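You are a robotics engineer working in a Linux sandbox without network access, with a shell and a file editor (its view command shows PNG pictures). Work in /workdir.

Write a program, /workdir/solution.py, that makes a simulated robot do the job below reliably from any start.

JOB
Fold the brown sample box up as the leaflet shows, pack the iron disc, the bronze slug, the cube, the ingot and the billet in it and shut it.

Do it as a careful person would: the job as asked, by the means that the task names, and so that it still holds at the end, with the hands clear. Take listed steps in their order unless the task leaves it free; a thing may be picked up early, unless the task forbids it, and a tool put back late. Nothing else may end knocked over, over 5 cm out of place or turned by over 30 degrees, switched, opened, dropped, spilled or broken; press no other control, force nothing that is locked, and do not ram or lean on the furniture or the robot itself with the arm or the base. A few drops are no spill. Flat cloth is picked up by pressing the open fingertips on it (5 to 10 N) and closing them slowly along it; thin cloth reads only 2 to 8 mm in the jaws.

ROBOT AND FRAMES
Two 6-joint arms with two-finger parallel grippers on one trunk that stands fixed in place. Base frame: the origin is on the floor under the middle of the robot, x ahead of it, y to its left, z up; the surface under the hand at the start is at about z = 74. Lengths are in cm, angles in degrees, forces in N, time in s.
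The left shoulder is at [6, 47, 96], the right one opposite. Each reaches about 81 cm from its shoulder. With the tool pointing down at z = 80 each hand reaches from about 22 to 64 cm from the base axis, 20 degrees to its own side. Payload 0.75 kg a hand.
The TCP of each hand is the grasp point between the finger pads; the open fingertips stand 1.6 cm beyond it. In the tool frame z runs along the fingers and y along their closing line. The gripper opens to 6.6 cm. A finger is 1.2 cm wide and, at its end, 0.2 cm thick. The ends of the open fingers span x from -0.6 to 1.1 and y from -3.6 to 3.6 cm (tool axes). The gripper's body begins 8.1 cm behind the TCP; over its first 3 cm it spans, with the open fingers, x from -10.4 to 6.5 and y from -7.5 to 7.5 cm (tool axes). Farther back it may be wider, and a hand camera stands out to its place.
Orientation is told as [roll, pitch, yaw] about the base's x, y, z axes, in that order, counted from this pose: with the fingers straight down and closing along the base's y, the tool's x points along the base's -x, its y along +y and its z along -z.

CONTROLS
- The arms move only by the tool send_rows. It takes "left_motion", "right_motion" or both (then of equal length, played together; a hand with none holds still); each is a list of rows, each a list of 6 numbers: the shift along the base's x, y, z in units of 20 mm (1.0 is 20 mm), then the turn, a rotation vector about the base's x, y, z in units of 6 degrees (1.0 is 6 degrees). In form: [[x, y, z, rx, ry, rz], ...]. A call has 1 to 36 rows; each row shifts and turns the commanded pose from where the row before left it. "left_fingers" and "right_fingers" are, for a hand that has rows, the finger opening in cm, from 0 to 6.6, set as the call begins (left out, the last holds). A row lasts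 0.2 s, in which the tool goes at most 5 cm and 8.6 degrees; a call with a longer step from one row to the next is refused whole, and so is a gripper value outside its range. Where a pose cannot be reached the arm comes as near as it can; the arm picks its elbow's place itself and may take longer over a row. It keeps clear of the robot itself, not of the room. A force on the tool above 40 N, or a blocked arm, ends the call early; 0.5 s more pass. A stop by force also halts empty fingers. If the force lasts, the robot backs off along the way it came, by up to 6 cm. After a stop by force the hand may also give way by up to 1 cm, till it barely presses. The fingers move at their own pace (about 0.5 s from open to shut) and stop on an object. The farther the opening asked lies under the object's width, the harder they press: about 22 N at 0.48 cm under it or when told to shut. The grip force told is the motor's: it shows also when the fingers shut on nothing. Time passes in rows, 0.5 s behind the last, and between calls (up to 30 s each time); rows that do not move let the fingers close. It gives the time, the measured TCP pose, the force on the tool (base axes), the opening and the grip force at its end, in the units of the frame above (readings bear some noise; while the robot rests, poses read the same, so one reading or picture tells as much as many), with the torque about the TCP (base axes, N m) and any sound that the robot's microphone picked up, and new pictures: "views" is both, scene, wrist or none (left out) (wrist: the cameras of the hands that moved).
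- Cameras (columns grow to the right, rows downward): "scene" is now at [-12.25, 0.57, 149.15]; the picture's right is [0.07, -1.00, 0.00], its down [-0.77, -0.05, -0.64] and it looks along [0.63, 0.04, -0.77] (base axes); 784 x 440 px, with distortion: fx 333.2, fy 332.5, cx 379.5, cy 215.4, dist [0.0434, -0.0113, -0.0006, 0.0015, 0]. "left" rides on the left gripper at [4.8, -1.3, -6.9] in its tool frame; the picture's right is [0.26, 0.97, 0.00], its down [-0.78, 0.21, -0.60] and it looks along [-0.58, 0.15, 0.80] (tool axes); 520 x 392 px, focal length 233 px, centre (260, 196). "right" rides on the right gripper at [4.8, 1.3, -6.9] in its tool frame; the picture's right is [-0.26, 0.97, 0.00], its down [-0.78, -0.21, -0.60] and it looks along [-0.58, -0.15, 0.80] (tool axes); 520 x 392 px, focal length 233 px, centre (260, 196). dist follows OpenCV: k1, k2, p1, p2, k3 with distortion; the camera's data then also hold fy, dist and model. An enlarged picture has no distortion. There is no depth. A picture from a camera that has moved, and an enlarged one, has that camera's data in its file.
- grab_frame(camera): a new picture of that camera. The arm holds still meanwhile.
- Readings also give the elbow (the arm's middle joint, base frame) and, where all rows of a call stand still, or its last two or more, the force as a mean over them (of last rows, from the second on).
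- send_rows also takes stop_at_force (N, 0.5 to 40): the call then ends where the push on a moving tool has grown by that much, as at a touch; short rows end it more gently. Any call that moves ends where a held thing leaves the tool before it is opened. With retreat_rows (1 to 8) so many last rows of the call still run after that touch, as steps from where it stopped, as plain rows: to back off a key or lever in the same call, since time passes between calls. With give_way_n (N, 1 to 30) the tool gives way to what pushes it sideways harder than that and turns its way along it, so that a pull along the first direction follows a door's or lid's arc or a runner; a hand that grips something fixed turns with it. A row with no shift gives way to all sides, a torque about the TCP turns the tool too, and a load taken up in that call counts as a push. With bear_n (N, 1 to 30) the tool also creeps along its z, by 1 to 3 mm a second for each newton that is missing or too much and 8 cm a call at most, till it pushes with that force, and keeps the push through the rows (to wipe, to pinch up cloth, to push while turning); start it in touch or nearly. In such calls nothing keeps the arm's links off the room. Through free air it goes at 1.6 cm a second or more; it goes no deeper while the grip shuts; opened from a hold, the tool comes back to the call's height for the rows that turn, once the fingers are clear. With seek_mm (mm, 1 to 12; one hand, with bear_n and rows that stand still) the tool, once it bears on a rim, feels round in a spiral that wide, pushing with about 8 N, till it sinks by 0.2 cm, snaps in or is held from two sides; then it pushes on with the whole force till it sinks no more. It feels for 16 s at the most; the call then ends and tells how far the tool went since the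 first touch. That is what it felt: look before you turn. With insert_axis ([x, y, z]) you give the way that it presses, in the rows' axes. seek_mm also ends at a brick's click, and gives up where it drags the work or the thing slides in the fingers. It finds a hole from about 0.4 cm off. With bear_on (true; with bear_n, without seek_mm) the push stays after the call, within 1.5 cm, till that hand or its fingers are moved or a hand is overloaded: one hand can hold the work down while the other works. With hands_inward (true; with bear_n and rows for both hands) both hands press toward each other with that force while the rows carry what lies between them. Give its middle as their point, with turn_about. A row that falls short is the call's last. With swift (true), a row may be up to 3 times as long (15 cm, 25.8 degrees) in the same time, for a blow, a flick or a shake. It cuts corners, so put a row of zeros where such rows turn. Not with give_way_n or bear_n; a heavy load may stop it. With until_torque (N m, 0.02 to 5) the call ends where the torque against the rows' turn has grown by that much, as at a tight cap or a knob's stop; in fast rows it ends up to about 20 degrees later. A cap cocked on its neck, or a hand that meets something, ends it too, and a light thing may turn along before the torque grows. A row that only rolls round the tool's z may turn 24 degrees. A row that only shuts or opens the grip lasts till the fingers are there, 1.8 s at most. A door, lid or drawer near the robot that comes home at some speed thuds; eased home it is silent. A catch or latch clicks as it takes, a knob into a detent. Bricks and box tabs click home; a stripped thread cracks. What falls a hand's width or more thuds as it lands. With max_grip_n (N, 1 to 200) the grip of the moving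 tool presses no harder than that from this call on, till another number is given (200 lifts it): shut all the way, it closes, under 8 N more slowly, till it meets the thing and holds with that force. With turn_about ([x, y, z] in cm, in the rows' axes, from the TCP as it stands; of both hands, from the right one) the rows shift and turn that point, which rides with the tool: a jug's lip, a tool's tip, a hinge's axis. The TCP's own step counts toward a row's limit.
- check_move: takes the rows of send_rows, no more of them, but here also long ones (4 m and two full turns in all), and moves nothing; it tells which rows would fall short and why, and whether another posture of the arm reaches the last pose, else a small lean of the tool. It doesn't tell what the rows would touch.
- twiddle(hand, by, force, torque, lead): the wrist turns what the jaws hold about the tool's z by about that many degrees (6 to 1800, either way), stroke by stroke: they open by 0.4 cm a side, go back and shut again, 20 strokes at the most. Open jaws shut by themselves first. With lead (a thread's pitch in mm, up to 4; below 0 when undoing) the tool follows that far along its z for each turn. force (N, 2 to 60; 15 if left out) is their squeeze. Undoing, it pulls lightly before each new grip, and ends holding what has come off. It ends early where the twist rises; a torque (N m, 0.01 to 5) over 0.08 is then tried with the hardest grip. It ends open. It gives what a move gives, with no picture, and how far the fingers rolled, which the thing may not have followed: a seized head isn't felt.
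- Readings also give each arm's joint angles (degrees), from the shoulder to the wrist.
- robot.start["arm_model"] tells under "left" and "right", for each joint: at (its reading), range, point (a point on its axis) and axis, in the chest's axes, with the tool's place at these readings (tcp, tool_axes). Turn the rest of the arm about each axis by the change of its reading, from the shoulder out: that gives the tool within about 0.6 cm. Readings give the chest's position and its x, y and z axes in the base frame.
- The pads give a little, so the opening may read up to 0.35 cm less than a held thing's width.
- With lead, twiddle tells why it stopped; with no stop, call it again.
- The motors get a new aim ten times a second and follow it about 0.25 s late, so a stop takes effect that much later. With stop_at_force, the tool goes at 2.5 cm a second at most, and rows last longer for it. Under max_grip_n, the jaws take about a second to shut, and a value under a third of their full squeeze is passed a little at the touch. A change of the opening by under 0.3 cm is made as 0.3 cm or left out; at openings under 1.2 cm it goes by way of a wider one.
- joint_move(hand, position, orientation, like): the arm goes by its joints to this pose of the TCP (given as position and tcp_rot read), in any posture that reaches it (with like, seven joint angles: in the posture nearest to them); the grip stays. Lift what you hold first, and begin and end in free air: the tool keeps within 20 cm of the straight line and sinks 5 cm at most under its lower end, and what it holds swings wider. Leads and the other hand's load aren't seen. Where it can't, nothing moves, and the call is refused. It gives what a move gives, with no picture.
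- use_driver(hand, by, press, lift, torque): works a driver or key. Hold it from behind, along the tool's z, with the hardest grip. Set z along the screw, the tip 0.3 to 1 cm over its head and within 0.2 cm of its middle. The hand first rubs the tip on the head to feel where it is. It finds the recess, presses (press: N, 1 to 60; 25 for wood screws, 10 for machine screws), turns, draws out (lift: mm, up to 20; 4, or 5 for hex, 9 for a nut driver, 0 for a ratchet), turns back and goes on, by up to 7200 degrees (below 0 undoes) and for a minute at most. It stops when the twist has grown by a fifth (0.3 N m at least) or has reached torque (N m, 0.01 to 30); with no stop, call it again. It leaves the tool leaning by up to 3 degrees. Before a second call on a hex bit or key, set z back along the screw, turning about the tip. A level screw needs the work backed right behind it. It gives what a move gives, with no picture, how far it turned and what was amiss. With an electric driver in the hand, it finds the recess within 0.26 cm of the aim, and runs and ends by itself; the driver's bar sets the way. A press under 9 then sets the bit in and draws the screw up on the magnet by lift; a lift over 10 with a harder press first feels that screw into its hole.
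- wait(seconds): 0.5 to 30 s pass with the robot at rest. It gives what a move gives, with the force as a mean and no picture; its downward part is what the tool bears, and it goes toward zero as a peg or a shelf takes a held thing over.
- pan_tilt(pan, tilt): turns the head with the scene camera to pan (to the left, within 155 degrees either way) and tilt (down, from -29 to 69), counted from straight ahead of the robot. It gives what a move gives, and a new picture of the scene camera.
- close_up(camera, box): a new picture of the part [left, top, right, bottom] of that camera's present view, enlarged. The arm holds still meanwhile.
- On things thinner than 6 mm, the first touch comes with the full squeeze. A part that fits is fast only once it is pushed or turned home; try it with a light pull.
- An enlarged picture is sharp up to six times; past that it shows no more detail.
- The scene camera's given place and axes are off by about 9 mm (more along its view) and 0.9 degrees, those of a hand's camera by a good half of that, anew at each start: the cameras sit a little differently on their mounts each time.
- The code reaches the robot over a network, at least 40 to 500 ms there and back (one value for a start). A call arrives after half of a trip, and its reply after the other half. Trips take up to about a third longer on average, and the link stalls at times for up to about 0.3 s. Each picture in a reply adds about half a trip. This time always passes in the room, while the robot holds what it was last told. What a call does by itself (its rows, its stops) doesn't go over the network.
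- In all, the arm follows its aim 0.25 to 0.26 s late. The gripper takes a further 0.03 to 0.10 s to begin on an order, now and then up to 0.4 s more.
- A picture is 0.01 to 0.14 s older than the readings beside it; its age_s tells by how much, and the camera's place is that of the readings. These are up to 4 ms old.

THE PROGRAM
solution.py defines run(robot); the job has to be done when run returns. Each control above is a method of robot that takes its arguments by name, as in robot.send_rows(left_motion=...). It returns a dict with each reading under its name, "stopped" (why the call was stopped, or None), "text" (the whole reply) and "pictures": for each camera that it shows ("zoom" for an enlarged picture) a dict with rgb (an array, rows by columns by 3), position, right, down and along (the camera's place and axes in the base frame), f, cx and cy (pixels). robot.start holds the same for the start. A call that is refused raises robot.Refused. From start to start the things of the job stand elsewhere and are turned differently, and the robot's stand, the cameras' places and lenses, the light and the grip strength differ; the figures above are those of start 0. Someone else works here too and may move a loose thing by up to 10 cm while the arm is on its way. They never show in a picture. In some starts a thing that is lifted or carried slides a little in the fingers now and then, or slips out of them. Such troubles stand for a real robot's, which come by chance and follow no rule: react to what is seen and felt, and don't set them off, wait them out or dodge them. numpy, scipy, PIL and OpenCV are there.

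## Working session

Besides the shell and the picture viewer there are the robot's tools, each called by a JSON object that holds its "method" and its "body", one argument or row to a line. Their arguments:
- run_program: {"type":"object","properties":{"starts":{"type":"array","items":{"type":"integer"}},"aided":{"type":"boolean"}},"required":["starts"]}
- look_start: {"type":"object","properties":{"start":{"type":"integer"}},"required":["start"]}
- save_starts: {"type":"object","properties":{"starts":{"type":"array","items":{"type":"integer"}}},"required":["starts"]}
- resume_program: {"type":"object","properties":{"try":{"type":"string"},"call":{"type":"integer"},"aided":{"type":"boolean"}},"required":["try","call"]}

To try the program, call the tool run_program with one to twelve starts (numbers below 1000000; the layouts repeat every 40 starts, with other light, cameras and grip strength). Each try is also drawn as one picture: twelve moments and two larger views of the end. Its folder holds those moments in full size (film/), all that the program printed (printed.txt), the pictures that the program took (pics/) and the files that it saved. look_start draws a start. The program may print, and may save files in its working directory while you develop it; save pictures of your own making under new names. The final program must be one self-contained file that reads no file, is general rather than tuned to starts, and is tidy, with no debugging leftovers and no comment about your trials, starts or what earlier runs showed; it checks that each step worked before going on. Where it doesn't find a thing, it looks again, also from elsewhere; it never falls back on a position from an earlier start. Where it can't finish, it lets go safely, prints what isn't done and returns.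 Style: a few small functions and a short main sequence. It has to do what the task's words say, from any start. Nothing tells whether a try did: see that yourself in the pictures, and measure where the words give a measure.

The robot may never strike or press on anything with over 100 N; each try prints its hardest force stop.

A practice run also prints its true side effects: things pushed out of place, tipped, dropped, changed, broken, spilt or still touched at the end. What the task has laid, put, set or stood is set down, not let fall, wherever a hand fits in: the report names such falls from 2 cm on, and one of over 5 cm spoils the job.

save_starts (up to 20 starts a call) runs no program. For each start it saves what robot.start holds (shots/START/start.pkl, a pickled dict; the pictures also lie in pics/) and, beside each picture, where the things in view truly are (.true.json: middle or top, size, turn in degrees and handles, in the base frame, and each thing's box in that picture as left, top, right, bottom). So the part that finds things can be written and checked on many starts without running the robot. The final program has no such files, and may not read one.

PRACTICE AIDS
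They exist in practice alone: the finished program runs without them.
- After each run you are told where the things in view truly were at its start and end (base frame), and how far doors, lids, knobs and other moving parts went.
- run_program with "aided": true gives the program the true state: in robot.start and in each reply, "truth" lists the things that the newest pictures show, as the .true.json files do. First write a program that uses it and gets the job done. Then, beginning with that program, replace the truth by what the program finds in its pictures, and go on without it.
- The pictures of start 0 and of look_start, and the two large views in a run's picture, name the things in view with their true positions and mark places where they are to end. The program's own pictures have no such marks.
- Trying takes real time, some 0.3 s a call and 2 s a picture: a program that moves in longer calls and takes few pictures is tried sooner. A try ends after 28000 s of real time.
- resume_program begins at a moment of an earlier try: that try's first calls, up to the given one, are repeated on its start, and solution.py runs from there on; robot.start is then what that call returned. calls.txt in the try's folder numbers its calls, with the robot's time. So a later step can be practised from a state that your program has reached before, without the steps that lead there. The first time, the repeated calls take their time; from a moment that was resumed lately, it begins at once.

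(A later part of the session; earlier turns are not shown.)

{"method": "resume_program", "body": {
  "try": "054_start0",
  "call": 75,
  "aided": true
}}

```text
start 0: the program ran to its end; ended at 336 s after 50 calls; force stops 0; side effects: samples tray was pushed out of place; sample box is still touched; picture: runs/060_start0/film.png
truly, at the start (base frame, cm): brown sample box middle [40.3, -19.9, 74.1], turned -179.0 degrees; iron disc middle [47.8, 10.4, 75.9], turned -101.0 degrees; brown sample box inside top [40.3, -20.1, 74.3], turned -179.0 degrees; bronze slug middle [43.4, 18.3, 75.9], turned -94.0 degrees; cube middle [39.4, 10.2, 76.0], turned -87.0 degrees; ingot middle [35.0, 18.1, 75.9], turned -80.0 degrees; billet middle [31.0, 10.0, 75.9], turned -73.0 degrees; round robin board middle [39.2, 14.2, 74.5], turned -89.0 degrees; brown sample box inner wall middle [40.1, -4.4, 74.1], turned to 0.0 degrees (shut 90.0, open 0.0); brown sample box right side middle [28.9, -20.1, 74.1], turned to 0.0 degrees (shut 90.0, open 0.0); brown sample box right front ear middle [28.7, -9.4, 74.1], turned to -0.0 degrees (shut 90.0, open 0.0); brown sample box wall top middle [40.1, -6.9, 74.1], turned to -0.0 degrees (shut 90.0, open 0.0); brown sample box front wall middle [40.1, -9.5, 74.1], turned to -0.0 degrees (shut 90.0, open 0.0); brown sample box right back ear middle [29.0, -30.5, 74.1], turned to 0.0 degrees (shut 90.0, open 0.0); brown sample box back wall middle [40.4, -30.4, 74.1], turned to -0.0 degrees (shut 90.0, open 0.0); brown sample box left side middle [51.7, -19.8, 74.1], turned to 0.0 degrees (shut 90.0, open 0.0)
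truly, at the end (base frame, cm): brown sample box middle [44.1, -5.6, 74.1], turned -179.0 degrees; iron disc middle [49.9, 23.7, 75.9], turned -97.0 degrees; brown sample box inside top [44.1, -5.8, 74.3], turned -179.0 degrees; bronze slug middle [45.0, 31.3, 75.9], turned -90.0 degrees; cube middle [41.6, 22.9, 76.0], turned -82.0 degrees; ingot middle [36.5, 31.4, 75.9], turned -76.0 degrees; billet middle [33.2, 22.1, 75.9], turned -68.0 degrees; brown sample box right front ear middle [34.0, 4.9, 76.4], turned to -14.2 degrees (shut 90.0, open 0.0); brown sample box back wall middle [44.2, -16.0, 74.2], turned to 0.1 degrees (shut 90.0, open 0.0); brown sample box right side middle [34.8, -5.7, 76.4], turned to 87.7 degrees (shut 90.0, open 0.0); brown sample box front wall middle [43.9, 4.8, 74.2], turned to 0.1 degrees (shut 90.0, open 0.0); brown sample box right back ear middle [34.3, -16.0, 76.4], turned to -14.2 degrees (shut 90.0, open 0.0); brown sample box wall top middle [43.9, 7.4, 74.2], turned to -0.0 degrees (shut 90.0, open 0.0); brown sample box left side middle [55.4, -5.4, 74.9], turned to 18.4 degrees (shut 90.0, open 0.0); brown sample box inner wall middle [43.8, 10.0, 74.2], turned to -0.0 degrees (shut 90.0, open 0.0); brown sample box lid middle [44.3, -25.9, 74.2], turned to -0.1 degrees (shut 90.0, open 0.0)
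truly, parts that move: brown sample box inner wall turns from 90 (shut) to 0 (open) degrees: 0 at the start, 0 to 0 on the way, -0 at the end; brown sample box right side turns from 90 (shut) to 0 (open) degrees: 0 at the start, 0 to 146.9 on the way, 87.7 at the end; brown sample box right front ear turns from 90 (shut) to 0 (open) degrees: -0 at the start, -29.4 to 0.1 on the way, -14.2 at the end; brown sample box wall top turns from 90 (shut) to 0 (open) degrees: -0 at the start, -0 to -0 on the way, -0 at the end; brown sample box front wall turns from 90 (shut) to 0 (open) degrees: -0 at the start, -0 to 0.2 on the way, 0.1 at the end; brown sample box right back ear turns from 90 (shut) to 0 (open) degrees: 0 at the start, -29.3 to 0 on the way, -14.2 at the end; brown sample box back wall turns from 90 (shut) to 0 (open) degrees: -0 at the start, -0 to 0.1 on the way, 0.1 at the end; brown sample box left side turns from 90 (shut) to 0 (open) degrees: 0 at the start, 0 to 18.4 on the way, 18.4 at the end
pick left 1 4 [ -60.   35.   81.   -3.   49. -150.]
swept #80 e[-0.7 -0.3  0.2] F[-10.  10.   7.] w6.61 [43.8, -5.2, 74.1] -179.0 0 rs=136 rfe=-3 rbe=-3 ls=18
held 0 #82 e[-0.7 -0.2  0.2] F[-10.   9.   6.] w6.61 [43.8, -5.2, 74.1] -179.0 0 rs=137 rfe=-4 rbe=-4 ls=18
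   rest 74.2 -0.8
held 2 #87 e[-0.6 -0.2  0.2] F[-11.   9.   7.] w6.61 [43.8, -5.3, 74.1] -179.0 0 rs=138 rfe=-8 rbe=-8 ls=18
   rest 80.1 -0.8
held 4 #92 e[-0.6 -0.3  0.2] F[-11.  10.   7.] w6.61 [43.8, -5.3, 74.1] -179.0 0 rs=139 rfe=-9 rbe=-9 ls=18
   rest 82.2 -0.7
held 8 #97 e[-0.6 -0.3  0.2] F[-10.  10.   6.] w6.61 [43.8, -5.3, 74.1] -179.0 0 rs=139 rfe=-9 rbe=-9 ls=18
   rest 82.4 -0.8
held 15 #102 e[-0.6 -0.3  0.2] F[-11.  10.   7.] w6.61 [43.9, -5.4, 74.1] -179.0 0 rs=140 rfe=-11 rbe=-11 ls=18
   rest 83.1 -0.8
held 30 #107 e[-0.6 -0.3  0.2] F[-11.   9.   7.] w6.61 [43.9, -5.4, 74.1] -179.0 0 rs=140 rfe=-12 rbe=-12 ls=18
   rest 83.5 -0.7
held 60 #113 e[-0.6 -0.3  0.2] F[-10.  10.   7.] w6.61 [43.9, -5.5, 74.1] -179.0 0 rs=140 rfe=-13 rbe=-13 ls=18
   rest 83.8 -0.6
held 5 #118 e[-1.  -0.6  0.5] F[-14.  12.  13.] w6.61 [44.0, -5.5, 74.1] -179.0 0 rs=145 rfe=-24 rbe=-24 ls=18
   rest 85.9 -9.5
held 30 #123 e[-0.9 -0.6  0.5] F[-13.  11.  10.] w6.61 [44.1, -5.6, 74.1] -179.0 0 rs=147 rfe=-29 rbe=-29 ls=18
   rest 87.7 -14.2
```

```bash
cd /workdir; ls; ls dev; cat solution.py
```

```text
dev
geo.py
mont.py
pics
rect.py
runs
shots
show_true.py
solution.py
start0
__pycache__
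an1.py
an2.py
an3.py
an4.py
an5.py
arm.py
cal.pkl
cal0.py
carve.npy
carve.py
kin.py
lib.py
mot.py
ops.py
ops2.py
plot.py
top.py
vis.py
import sys; sys.path.insert(0,'/workdir/dev')
from ops2 import *
def run(robot):
    g=load(robot,'054_start0/h'); R=g.R; h=L=g.L; s=1
    B=g.look(); tilt=5
    def P(k,u,z): return B@tip((s*(9.15+u),-4.5,z),rot(X,14)@rot(s*Y,tilt)@axes(-Z,k*s*X),k*3.3)
    way=[(5.3,.4),(4.0,.45),(3.4,1.7),(2.3,2.8),(.1,3.5),(-1.8,3.1),(-2.9,2.1)]
    k=g.pick(h,lambda k:[P(k,5.3,9)]+[P(k,*w) for w in way],[1,-1]); g.move(h,P(k,5.3,1.5),w=6.6)
    g.move(h,*[P(k,*w) for w in way],step=.5); show(g,'swept',h,[(0,0,0)])
    for t,u in ((0,-2.9),(2,-2.9),(4,-2.9),(8,-2.9),(15,-2.9),(30,-2.9),(60,-2.9),(5,-3.6),(30,-3.6)):
        g.move(h,P(k,0,3.5),P(k,-1.8,3.1),P(k,u,2.1+(u+2.9)*.8),step=.7)
        for i in range(0,t,30): g.robot.wait(seconds=min(t,30))
        show(g,f'held {t}',h,[(0,0,0)])
        g.move(h,P(k,-1.8,3.1),P(k,0,3.5),P(k,2.5,3.5),step=.7); g.look(); print('   rest',g.tr['right side']['now'],g.tr['right front ear']['now'])
```

```bash
cd /workdir; cat dev/lib.py
```

```text
import pickle
import numpy as np
from scipy.spatial.transform import Rotation as Rot
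np.set_printoptions(precision=2,suppress=True,linewidth=170)
X, Y, Z = np.eye(3)
DOWN = np.diag([-1.0, 1.0, -1.0])
TABLE = 74.0
TIP = np.array([0.35, 0, 1.7])
AXES = (Z, Y, Y, Z, Y, Z)
LINKS = np.array([[0, 0, 0], [5.95, 0, 30], [0, 0, 30], [0, 0, 0], [0, 0, 0], [0, 0, 19.97]])
LIMITS = np.array([[-175, -104, 2, -175, -105, -175], [175, 70, 178, 175, 126, 175]])
STIFF = np.array([2.5, 6, 6, 1.2, 2.5, 0.3])
HULL = np.array([[-.5, -5, -8, 3.5], [-.5, 0, -8, 3.5], [-.5, 5, -8, 3.5], [4.3, 0, -8, 2.5], [-8, 0, -11, 3.5], [0, 0, -13, 4], [0, 0, -19, 4]])

def unit(v): return np.asarray(v, float) / np.linalg.norm(v)
def rot(axis, deg):
    x, y, z = unit(axis); K = np.array([[0, -z, y], [z, 0, -x], [-y, x, 0]]); t = np.radians(deg)
    return np.eye(3) + np.sin(t) * K + (1 - np.cos(t)) * K @ K
def rotvec(R): return Rot.from_matrix(R).as_rotvec(degrees=True)
def pose(p, R=np.eye(3)):
    T = np.eye(4); T[:3, :3] = R; T[:3, 3] = p
    return T
def apply(T, p): return np.asarray(p, float) @ T[:3, :3].T + T[:3, 3]
def shift(T, d): return pose(T[:3, 3] + d, T[:3, :3])
def turn(point, axis, deg):
    R = rot(axis, deg)
    return pose(point - R @ point, R)
def between(A, B): return np.r_[B[:3, 3] - A[:3, 3], rotvec(B[:3, :3] @ A[:3, :3].T)]
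def interp(A, B, t):
    d = between(A, B) * t
    return pose(A[:3, 3] + d[:3], Rot.from_rotvec(d[3:], degrees=True).as_matrix() @ A[:3, :3])
def count(A, B, step, deg):
    d = between(A, B)
    return int(max(np.linalg.norm(d[:3]) / step, np.linalg.norm(d[3:]) / deg)) + 1
def flat(x, y, yaw, z=TABLE): return pose([x, y, z], rot(Z, yaw))
def axes(z, y):
    z = unit(z); y = unit(y - z * np.dot(y, z))
    return np.column_stack([np.cross(y, z), y, z])
def lean(az, tilt, close): return rot(rot(Z, az) @ Y, tilt) @ axes(-Z, rot(Z, close) @ X)
def tip(p, R, y=0): return pose(np.asarray(p, float) - R @ (TIP + [0, y, 0]), R)
def wrap(a): return (a + 180) % 360 - 180
inv = np.linalg.inv

class Arm:
    def __init__(s, name, r):
        s.h = name; s.side = 1 if name == 'left' else -1
        s.sign = np.array([-s.side, 1, 1, -s.side, 1, -s.side]); s.shoulder = np.array([6, 47 * s.side, 96.0])
        s.offs = np.zeros(6); s.slack = np.zeros(6); s.lost = False; s.push = np.zeros(3)
        s.read(r); s.settle()
    def chain(s, q):
        R = np.eye(3); P = [s.shoulder]; A = []
        for a, d, l in zip(AXES, q, LINKS):
            A.append(R @ a); R = R @ rot(a, d); P.append(P[-1] + R @ l)
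        return pose(P[-1], R), np.array(P[:-1]), np.array(A)
    def fk(s, q): return s.chain(q)[0]
    def ik(s, T, near):
        w = T[:3, 3] - LINKS[5, 2] * T[:3, 2] - s.shoulder; a = np.linalg.norm(LINKS[1]); b = LINKS[2, 2]
        d = min(np.linalg.norm(w), a + b - 1e-3); slope = np.arctan2(np.hypot(*w[:2]), w[2])
        up = slope - np.arccos((a * a + d * d - b * b) / (2 * a * d)); fore = slope + np.arccos((b * b + d * d - a * a) / (2 * b * d))
        up -= np.arctan2(LINKS[1, 0], LINKS[1, 2]); q = np.degrees([np.arctan2(w[1], w[0]), up, fore - up])
        M = (rot(Z, q[0]) @ rot(Y, q[1] + q[2])).T @ T[:3, :3]
        e = np.degrees([np.arctan2(M[1, 2], M[0, 2]), np.arccos(np.clip(M[2, 2], -1, 1)), np.arctan2(M[2, 1], -M[2, 0])])
        Q = [np.r_[q, near[3:] + wrap(e - near[3:])] for e in (e, e * [1, -1, 1] + [180, 0, 180])]
        return min(Q, key=lambda q: np.abs(q - near).sum())
    def read(s, r):
        s.told = pose(r[s.h + '_position'], Rot.from_euler('xyz', r[s.h + '_tcp_rot'], degrees=True).as_matrix() @ DOWN)
        s.q = s.ik(s.told, np.delete(r[s.h + '_joint angles'], 2) * s.sign) + s.offs; s.T = s.fk(s.q)
        s.w = r[s.h + '_gripper_width']; s.F = np.array(r[s.h + '_ft_force']); s.grip = r[s.h + '_finger_force']
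    def settle(s): s.cmd = s.told; s.qa = s.q; s.aim = s.T
    def order(s, q):
        T, P, A = s.chain(q); d = np.linalg.norm((P[4] - P[0])[:2]); J = np.cross(A, T[:3, 3] - P)
        sag = np.array([0, .2 + .0235 * d, .37, -.02 * J[3, 2], -.1, 0]); band = np.array([.18, .55 + .0135 * d, .5, .22, .33, .2])
        give = J @ s.push / 100 / STIFF
        load = np.clip(give / .15, -1, 1)
        s.slack = np.clip(s.slack + (q - s.qa) / .15, -1, 1) * (1 - abs(load)) + load; s.qa = q; s.aim = T
        return q - s.offs - sag + band * s.slack + give
    def rows(s, T):
        C = s.fk(s.order(s.ik(T, s.qa))); n = count(s.cmd, C, 4.8, 8.4)
        row = between(s.cmd, C) / [2, 2, 2, 6, 6, 6] / n; s.cmd = C
        return [row.tolist()] * n
    def hull(s, q, w=5):
        T, P, _ = s.chain(q)
        H = np.vstack([HULL] + [[[0, k * (w / 2 + 1.2), -3.5, 2.2], [.3, k * (w / 2 + .4), 0, 1]] for k in (1, -1)])
        return np.vstack([np.c_[apply(T, H[:, :3]), H[:, 3]]] + [np.r_[P[4] + (P[2] - P[4]) * t, 4] for t in (.2, .4, .6)])
    def room(s, q, w=5):
        H = s.hull(q, w); O = s.other.hull(s.other.q, s.other.w)
        arm = (np.linalg.norm(H[:, None, :3] - O[:, :3], axis=2) - H[:, None, 3] - O[:, 3]).min()
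        deck = (np.hypot(np.maximum(H[:, 0] - 19.5, 0), np.maximum(H[:, 2] - 83.3, 0)) - H[:, 3]).min() - 2
        return min(arm, deck, (H[:7, 2] - H[:7, 3]).min() - TABLE)
    def solve(s, path, w=5):
        best = (-1e9, None)
        for near in ([0, 0, 0, 0, 60, 0], [0, 0, 0, 0, -60, 0]):
            q = np.array(near, float); Q = []
            for T in path: q = s.ik(T, q); Q.append(q)
            Q = np.array(Q)
            m = min(20, (Q - LIMITS[0]).min(), (LIMITS[1] - Q).min(), np.abs(Q[:, 4]).min() - 10, Q[:, 2].min() - 30, 6 * min(s.room(q, w) for q in Q))
            if m > best[0]: best = (m, Q[0])
        return best

class Rig:
    def __init__(s, robot):
        s.robot = robot; s.r = robot.start; s.L = Arm('left', s.r); s.R = Arm('right', s.r); s.L.other = s.R; s.R.other = s.L
        s.tr = {}; s.note(s.r); s.cam = {k: v for k, v in s.r['pictures']['scene'].items() if k != 'rgb'}
    def note(s, r):
        for t in r.get('truth', []): s.tr[t['name'].replace('brown sample box', '').strip() or 'box'] = t
    def took(s, r, *moved):
        s.r = r; s.note(r); s.L.read(r); s.R.read(r)
        for l in r['text'].split('\n'):
            if 'sound' in l or 'click' in l or 'heard' in l or 'short' in l: print(l[:200])
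        if r['stopped']:
            for h in moved: h.settle(); h.lost = True
            raise RuntimeError('STOP ' + r['stopped'][:200])
    def move(s, h, *steps, w=None, step=2.5, **kw):
        """steps: pose or (pose, push)"""
        rows = []
        for st in steps:
            T, F = st if isinstance(st, tuple) else (st, h.push)
            A, F0 = h.aim, h.push; n = max(count(A, T, step, min(6, 6 * step)), int(np.linalg.norm(F - F0) / 6) + 1)
            for t in np.arange(1, n + 1) / n: h.push = F0 + (F - F0) * t; rows += h.rows(interp(A, T, t))
        if w is not None: kw[h.h + '_fingers'] = float(w)
        for i in range(0, len(rows), 36): s.took(s.robot.send_rows(**{h.h + '_motion': rows[i:i + 36]}, **kw), h)
    def press(s, h, F, **kw): s.move(h, (h.aim, F), **kw)
    def jump(s, h, q):
        h.lost = False; h.push = 0 * Z; c = h.order(q); h.cmd = h.fk(c)
        s.took(s.robot.joint_move(hand=h.h, position=h.cmd[:3, 3].tolist(), like=np.insert(c * h.sign, 2, 0).tolist(),
               orientation=Rot.from_matrix(h.cmd[:3, :3] @ DOWN).as_euler('xyz', degrees=True).tolist()), h)
    def travel(s, h, q):
        aside = lambda q, d: h.ik(shift(h.fk(q), [0, d * h.side, d / 3]), q)
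        for d in (0, 8, 16, 24):
            way = [aside(h.qa, d), aside(q, d), q] if d else [q]
            room = min(h.room(a + (b - a) * t, h.w) for a, b in zip([h.qa] + way, way) for t in np.linspace(.1, 1, 10))
            if room > min(2, h.room(q, h.w) - .3, h.room(h.qa, h.w) - .3): break
        else: raise RuntimeError('no way')
        for q in way: s.jump(h, q)
    def pick(s, h, make, options, w=5):
        found = [h.solve(make(o), w) for o in options]; i = int(np.argmax([f[0] - .3 * i for i, f in enumerate(found)]))
        print('pick', h.h, options[i] if np.size(options[i])<4 else i, round(found[i][0]), found[i][1].round())
        if found[i][0] < 0: raise RuntimeError('out of reach')
        s.travel(h, found[i][1])
        return options[i]
    # ---- dev only
    def boxT(s):
        b = s.tr['box']; return flat(*b['centre'][:2], b['yaw'])
    def zoom(s, p, size=30):
        c = s.cam; d = np.array(p) - c['position']; z = d @ c['along']; u = c['cx'] + c['f'] * (d @ c['right']) / z; v = c['cy'] + c['f'] * (d @ c['down']) / z; k = c['f'] * size / z / 2
        r = s.robot.close_up(camera='scene', box=[int(u - k), int(v - k * .56), int(u + k), int(v + k * .56)]); s.note(r); return r
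    def look(s, *p, size=40): s.zoom(apply(s.boxT(), p or (0, 0, 0)), size); return s.boxT()
    def ang(s, *names): return ' '.join(f"{''.join(w[0] for w in n.split())}={s.tr[n]['now']}" for n in names if n in s.tr)
    def log(s, tag, h, *names, at=(0,0,0)):
        s.look(*at); b=s.tr['box']
        print(f"{tag} #{s.robot.n} e", (h.T[:3, 3] - h.aim[:3, 3]).round(1), 'F', h.F.round(), 'w', h.w, 'box', b['centre'], b['yaw'], s.ang(*names))
class Counter:
    def __init__(s, robot, n=0): s.__dict__.update(robot=robot, n=n, start=robot.start, Refused=robot.Refused)
    def __getattr__(s, k):
        f = getattr(s.robot, k)
        def call(**a):
            r = f(**a); s.n += 1; return r
        return call
def save(g, name):
    d = {k: v for k, v in g.__dict__.items() if k != 'robot'}; d['n'] = g.robot.n
    pickle.dump(d, open(name + '.pkl', 'wb')); print('SAVED', name, 'at call', g.robot.n)
def load(robot, path):
    g = Rig.__new__(Rig); g.__dict__.update(pickle.load(open('/workdir/runs/' + path + '.pkl', 'rb'))); g.robot = Counter(robot, g.n)
    for h in (g.L,g.R): h.__dict__.setdefault('lost',False)
    return g
def rig0(robot):
    g = Rig(Counter(robot)); g.R.offs = np.array([-1.57, -0.21, 0.09, 3.92, 0.42, -1.82]); g.L.offs = np.array([0.3, 0.44, -0.54, -1.2, 0.57, 1.51]) * g.L.sign
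    for h in (g.L, g.R): h.read(g.r); h.settle()
    return g
```

```bash
cd /workdir; cat dev/ops2.py
```

```text
from lib import *
CARD=.29
HINGES={'front wall':('floor',(0,-8.16),-Y),'wall top':('front wall',(0,-12.66),-Y),'inner wall':('wall top',(0,-13.34),-Y),
        'back wall':('floor',(0,8.16),Y),'lid':('back wall',(0,12.66),Y),'lid flap':('lid',(0,27.9),Y)}
SIDES={1:'right',-1:'left'}
for s,n in SIDES.items():
    HINGES.update({n+' side':('floor',(9.15*s,0),s*X),n+' front ear':(n+' side',(0,-7.82),-Y),n+' back ear':(n+' side',(0,7.82),Y),n+' lid wing':('lid',(8.8*s,0),s*X)})
def bend(name,deg):
    _,p,out=HINGES[name]
    return turn(np.r_[p,CARD/2],np.cross(out,Z),deg)
def frame(g,name,**k):
    if name=='floor': return g.boxT()
    return frame(g,HINGES[name][0])@bend(name,k.get('deg',g.tr.get(name,{'now':0})['now']))
def allang(g): return g.ang(*HINGES)
def show(g,tag,h=None,at=((0,-8,0),(0,16,3))):
    for p in at: g.look(*p)
    b=g.tr['box']
    print(f"{tag} #{g.robot.n}",'' if h is None else f"e{(h.T[:3,3]-h.aim[:3,3]).round(1)} F{h.F.round()} w{h.w}",b['centre'],b['yaw'],b['tilt'],' '.join(f"{''.join(w[0] for w in n.split())}={g.tr[n]['now']:.0f}" for n in HINGES if n in g.tr and abs(g.tr[n]['now'])>1.5))
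def lift(g,h,dz=9):
    g.move(h,(h.aim,0*Z),shift(h.aim,Z),step=.5); g.move(h,shift(h.aim,(dz-1)*Z))
    if h.lost: g.jump(h,h.qa)
def park(g,h): g.travel(h,h.solve([pose([26,h.side*42,104],axes(-Z,Y))])[1])
def land(g,h,T,w,P):
    g.move(h,shift(T,Z),w=w); g.move(h,T,(T,-P*Z),step=.4)
def drag(g,h,A,B,P,mu=.32):
    S=inv(A)@h.aim; d=(B@S-A@S)[:3,3]; F=-P*Z+mu*(P+5)*unit(d); n=count(A@S,B@S,1,4)
    g.move(h,(h.aim,F),*[interp(A,B,(i+1)/n)@S for i in range(n)])
    g.move(h,(pose(np.r_[h.T[:2,3],h.aim[2,3]],h.T[:3,:3]),-P*Z))
def slide(g,h,A,B,spots,P,mu,w):
    S=spots[g.pick(h,lambda i:[shift(A@spots[i],8*Z)]+[interp(A,B,t)@spots[i] for t in np.linspace(0,1,8)],range(len(spots)))]
    land(g,h,A@S,w,P); drag(g,h,A,B,P,mu); lift(g,h)
def hold(g,h,p,w=6,P=20,via=(),tilt=25):
    B=g.look(*p); p=apply(B,p)
    make=lambda o:tip(p,lean(o[0]*h.side,tilt,o[0]*h.side+o[1]))
    T=make(g.pick(h,lambda o:[shift(make(o),9*Z),make(o)]+[V@inv(B)@make(o) for V in via],[(a,c) for a in (90,110,130) for c in (-90,90)]))
    land(g,h,T,w,P)
    if via: drag(g,h,B,via[0],P)
def ear_pinch(g,h,s,top=45):
    B=g.look(); name=SIDES[s]+' side'; w=3.97
    def P(k,x,z,roll): return B@tip((s*x,9.7,z),rot(-s*Y,roll)@axes(-Z,k*s*X),k*w/2)
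    k=g.pick(h,lambda k:[P(k,14.1,8,-8),P(k,14.1,0,-8),P(k,12.5,0,0),shift(B@bend(name,top)@inv(B)@P(k,13.4,0,0),-s*B[:3,0])],[s,-s])
    at=lambda:apply(inv(B)@h.T,TIP+[0,k*h.w/2,0])*[s,1,1]
    g.move(h,P(k,14.1,2.5,-8),w=5); g.move(h,P(k,14.1,1.5,-8),w=w); g.move(h,P(k,14.1,-.2,-8),P(k,12.4,-.2,-8),step=.35)
    x,_,z=at(); g.move(h,(P(k,x-.3,-.1,1),-8*Z),step=.3); print('seat',h.w,round(at()[2]-z,2))
    g.move(h,*[h.aim]*3,(P(k,x,-.1,.5),-5*Z),w=0); print('grip',h.w,h.grip)
    D=pose(B[:3,0]*s*(at()[0]-13.38))@B; T=pose(np.r_[h.T[:2,3],h.aim[2,3]],h.aim[:3,:3]); arc=lambda a:D@bend(name,a)@inv(D)@T
    g.move(h,*[arc(a) for a in np.linspace(3,top,14)]); show(g,'top',h,[(0,0,0)])
    g.move(h,*[(arc(a),0*Z) for a in np.linspace(top-4,top-22,5)])
    g.move(h,h.aim,w=4.6); g.move(h,shift(h.aim,-3*h.aim[:3,2]),step=.7); lift(g,h,5)
def place(g,x,y): slide(g,g.R,g.look(),flat(x,y,180),[tip([x,10.4,.29],axes(-Z,k*Y)) for k in (1,-1) for x in (7,-7)],12,.32,6.2)
def fold_ear(g,h,s,end,top=150):
    name=SIDES[s]+(' front ear' if end<0 else ' back ear'); g.look(0,8*end,0); S=frame(g,HINGES[name][0])
    def P(o,a,r=4.2,u=2.6):
        p=apply(S@bend(name,a),(s*(9.15+u),end*(7.82+r),-.5))
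        return tip(p,lean(o[0]*h.side,o[1],o[2]))
    angs=np.r_[-12:top+1:9]
    o=g.pick(h,lambda o:[shift(P(o,-12),6*Z)]+[P(o,a) for a in angs],[(120,t,c) for t in (10,18,26) for c in (90,-90)],w=0)
    g.move(h,P(o,-12),w=0,step=1.5)
    for part in np.array_split(angs,4): g.move(h,*[P(o,a) for a in part]); show(g,f'ear{part[-1]}',h,[(0,8*end,0)])
    g.move(h,P(o,top-25),shift(P(o,top-25),7*Z),step=1.5)
def sweep(g,h,s):
    B=g.look(); tilt=5 if s>0 else 0
    def P(k,u,z): return B@tip((s*(9.15+u),-4.5,z),rot(X,14)@rot(s*Y,tilt)@axes(-Z,k*s*X),k*3.3)
    way=[(5.3,.4),(4.0,.45),(3.4,1.7),(2.3,2.8),(.1,3.5),(-1.8,3.1),(-3.2,1.8),(-3.5,1.5)]
    k=g.pick(h,lambda k:[P(k,5.3,9)]+[P(k,*w) for w in way],[1,-1]); g.move(h,P(k,5.3,1.5),w=6.6)
    g.move(h,*[P(k,*w) for w in way],step=.5); show(g,'swept',h,[(0,0,0)])
    g.move(h,P(k,-2,4),P(k,0,7),P(k,0,9),step=1)
def trim(g,h,T,**kw):
    """go to T and make up for what the readings show is missing; returns the offset used"""
    g.move(h,T,**kw); e=np.zeros(3)
    for i in range(2):
        d=(T-h.T)[:3,3]
        if np.linalg.norm(d)<.07: break
        e+=d; g.move(h,shift(T,e))
    return e
def rock(g,h,end,deg):
    name='front wall' if end<0 else 'back wall'; hold(g,h.other,(0,10.8*end,CARD),w=0,P=16,tilt=35); B=g.look()
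    def P(o,z): return B@tip((9.15,-3*end,z),rot(X,o[1]*end)@axes(-Z,o[0]*X))
    arc=lambda o,a:B@bend(name,-a)@inv(B)@P(o,1.8)
    o=g.pick(h,lambda o:[P(o,9)]+[arc(o,a) for a in np.linspace(0,deg,5)],[(k,l) for l in (25,32) for k in (1,-1)])
    g.move(h,P(o,5.5),w=5.6); g.move(h,P(o,1.8),step=1); g.move(h,*[h.aim]*4,w=0); show(g,'clamp',h)
    g.move(h,*[arc(o,a) for a in np.linspace(0,deg,12)]); show(g,'rocked',h)
    g.move(h,*[arc(o,a) for a in np.linspace(deg,20,5)]); lift(g,h.other)
    g.move(h,*[arc(o,a) for a in np.linspace(20,0,5)]); g.move(h,*[h.aim]*2,w=5.6); lift(g,h,8)
def roll_over(g,h):
    B=g.look()
    def P(k,u,z,t): return B@tip((0,-8.16-u,z),rot(X,t)@axes(-Z,-k*Y))
    way=[(10.6,1.4,30),(9,1.5,30),(7.9,3.6,30),(6,5.8,30),(3.2,7.2,25),(.3,7.2,15),(-1.4,6.6,5)]
    k=g.pick(h,lambda k:[P(k,10.6,8,30)]+[P(k,*w) for w in way]+[P(k,-1,1.5,0)],[1,-1]); g.move(h,P(k,10.6,3,30),w=0)
    for w in way: g.move(h,P(k,*w),step=.7); show(g,str(w),h,[(0,-8,0)])
    for u,z,w in ((-1.4,6,3.2),(-1.4,4.6,3.2),(-1.4,3.2,3.2),(-1.4,1.6,3.2),(-.9,1.6,2),(-.4,1.6,0)):
        g.move(h,P(k,u,z,0),P(k,u,z,0),w=w,step=.5); show(g,str((u,z,w)),h,[(0,-8,0)])
    g.move(h,h.aim,h.aim,w=3); lift(g,h)
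def brace(g,h,s,y=5,tilt=28):
    B=g.look()
    def P(k,z): return B@tip((s*8.6,y,z),rot(X,tilt*h.side)@axes(-Z,k*X))
    k=g.pick(h,lambda k:[P(k,9),P(k,CARD)],[1,-1]); g.move(h,P(k,6),w=6.6); land(g,h,P(k,CARD),6.6,18)
    g.move(h,*[shift(h.aim,-s*1.2*B[:3,0])]*4,w=0,max_grip_n=7,step=.3)
```

```bash
cd /workdir; ls runs | tail -5; ls pics | tail -30; cat runs/058_start0/solution.py; cat runs/054_start0/solution.py; cat runs/035_start0/solution.py
```

```text
056_start0
057_start0
058_start0
059_start0
060_start0
a.png
b.png
m.png
m0.png
m1.png
rect.png
import sys; sys.path.insert(0,'/workdir/dev')
from ops2 import *
def run(robot):
    g=load(robot,'057_start0/h'); R=g.R; L=g.L
    drag(g,R,g.look(),flat(41,-5,180),20); lift(g,R)
    brace(g,R,1); show(g,'brace',R); save(g,'h')
    roll_over(g,L); show(g,'free'); save(g,'rolled')
import sys; sys.path.insert(0,'/workdir/dev')
from ops2 import *
def run(robot):
    g=load(robot,'035_start0/placed'); R=g.R; L=g.L
    ear_pinch(g,R,-1); show(g,'free')
    place(g,44.7,-12); ear_pinch(g,R,1); show(g,'free')
    hold(g,R,(0,4,CARD),via=[flat(44,-5,180),flat(36.5,-5,180)]); show(g,'hold',R); save(g,'h')
    sweep(g,L,1); show(g,'free')
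    drag(g,R,g.look(),flat(36,-5,180),20); sweep(g,L,-1); show(g,'free'); save(g,'sides')
    fold_ear(g,L,-1,-1); show(g,'free')
    drag(g,R,g.look(),flat(40,-5,180),20)
    fold_ear(g,L,1,-1); show(g,'free'); save(g,'ears')
import sys; sys.path.insert(0,'/workdir/dev')
from ops2 import *
def side(g,s,tilt,lx,F,n,first):
    h=g.R; B=g.look(); name='right side' if s>0 else 'left side'; out=s*B[:3,0]; k=1
    def P(u,z,t=tilt): return tip(apply(B,(s*(9.15+u),1,z)),rot(X,lx)@rot(np.cross(Z,out),t)@axes(-Z,k*out),k*2)
    if first: g.pick(h,lambda o:[P(5.3,9),P(5,0)],[0])
    g.move(h,P(5.3,1.5),w=4); print('--',tilt,lx,F,n)
    def step(u,z,f,d,n,pr=True):
        g.move(h,(P(u,z),-f*out-d*Z),step=n)
        if pr: g.look(); p=apply(inv(g.boxT())@h.T,TIP+[0,k*2,0]); print(u,z,f,'tip',np.array([s*p[0]-9.15,p[2]]),h.F.round(),g.tr['box']['yaw'],g.tr[name]['now'])
    step(5.3,.05,0,0,.4,0);step(4.2,.05,3,0,.2);step(4.2,.05,F,0,1);step(4.2,.3,F,-2,.15);step(4.2,1.0,F,-2,n)
    g.move(h,(P(5.5,1),0*Z),P(5.5,2),step=.5)
def run(robot):
    g=rig0(robot); R=g.R; L=g.L
    park(g,R)
    b=g.tr['round robin board'];A=flat(*b['centre'][:2],b['yaw'],75)
    slide(g,L,A,shift(A,[2,13,0]),[tip([0,0,0],axes(-Z,k*Y)) for k in (1,-1)],22,.5,6.6)
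    park(g,L)
    for i in range(2): slide(g,R,g.look(),flat(40,-11,180),[tip([x,10.4,.29],axes(-Z,k*Y)) for k in (1,-1) for x in (8,-8)],12,.32,6.2)
    g.log('b',R);park(g,R);save(g,'placed')
    hold(g,L,(3,-3,CARD),to=flat(37,-12,180));g.log('hold',L);save(g,'h')
    side(g,-1,0,0,10,.4,1)
    side(g,-1,-8,0,10,.4,0)
    side(g,-1,8,0,10,.4,0)
    side(g,-1,0,0,3,1,0)
```

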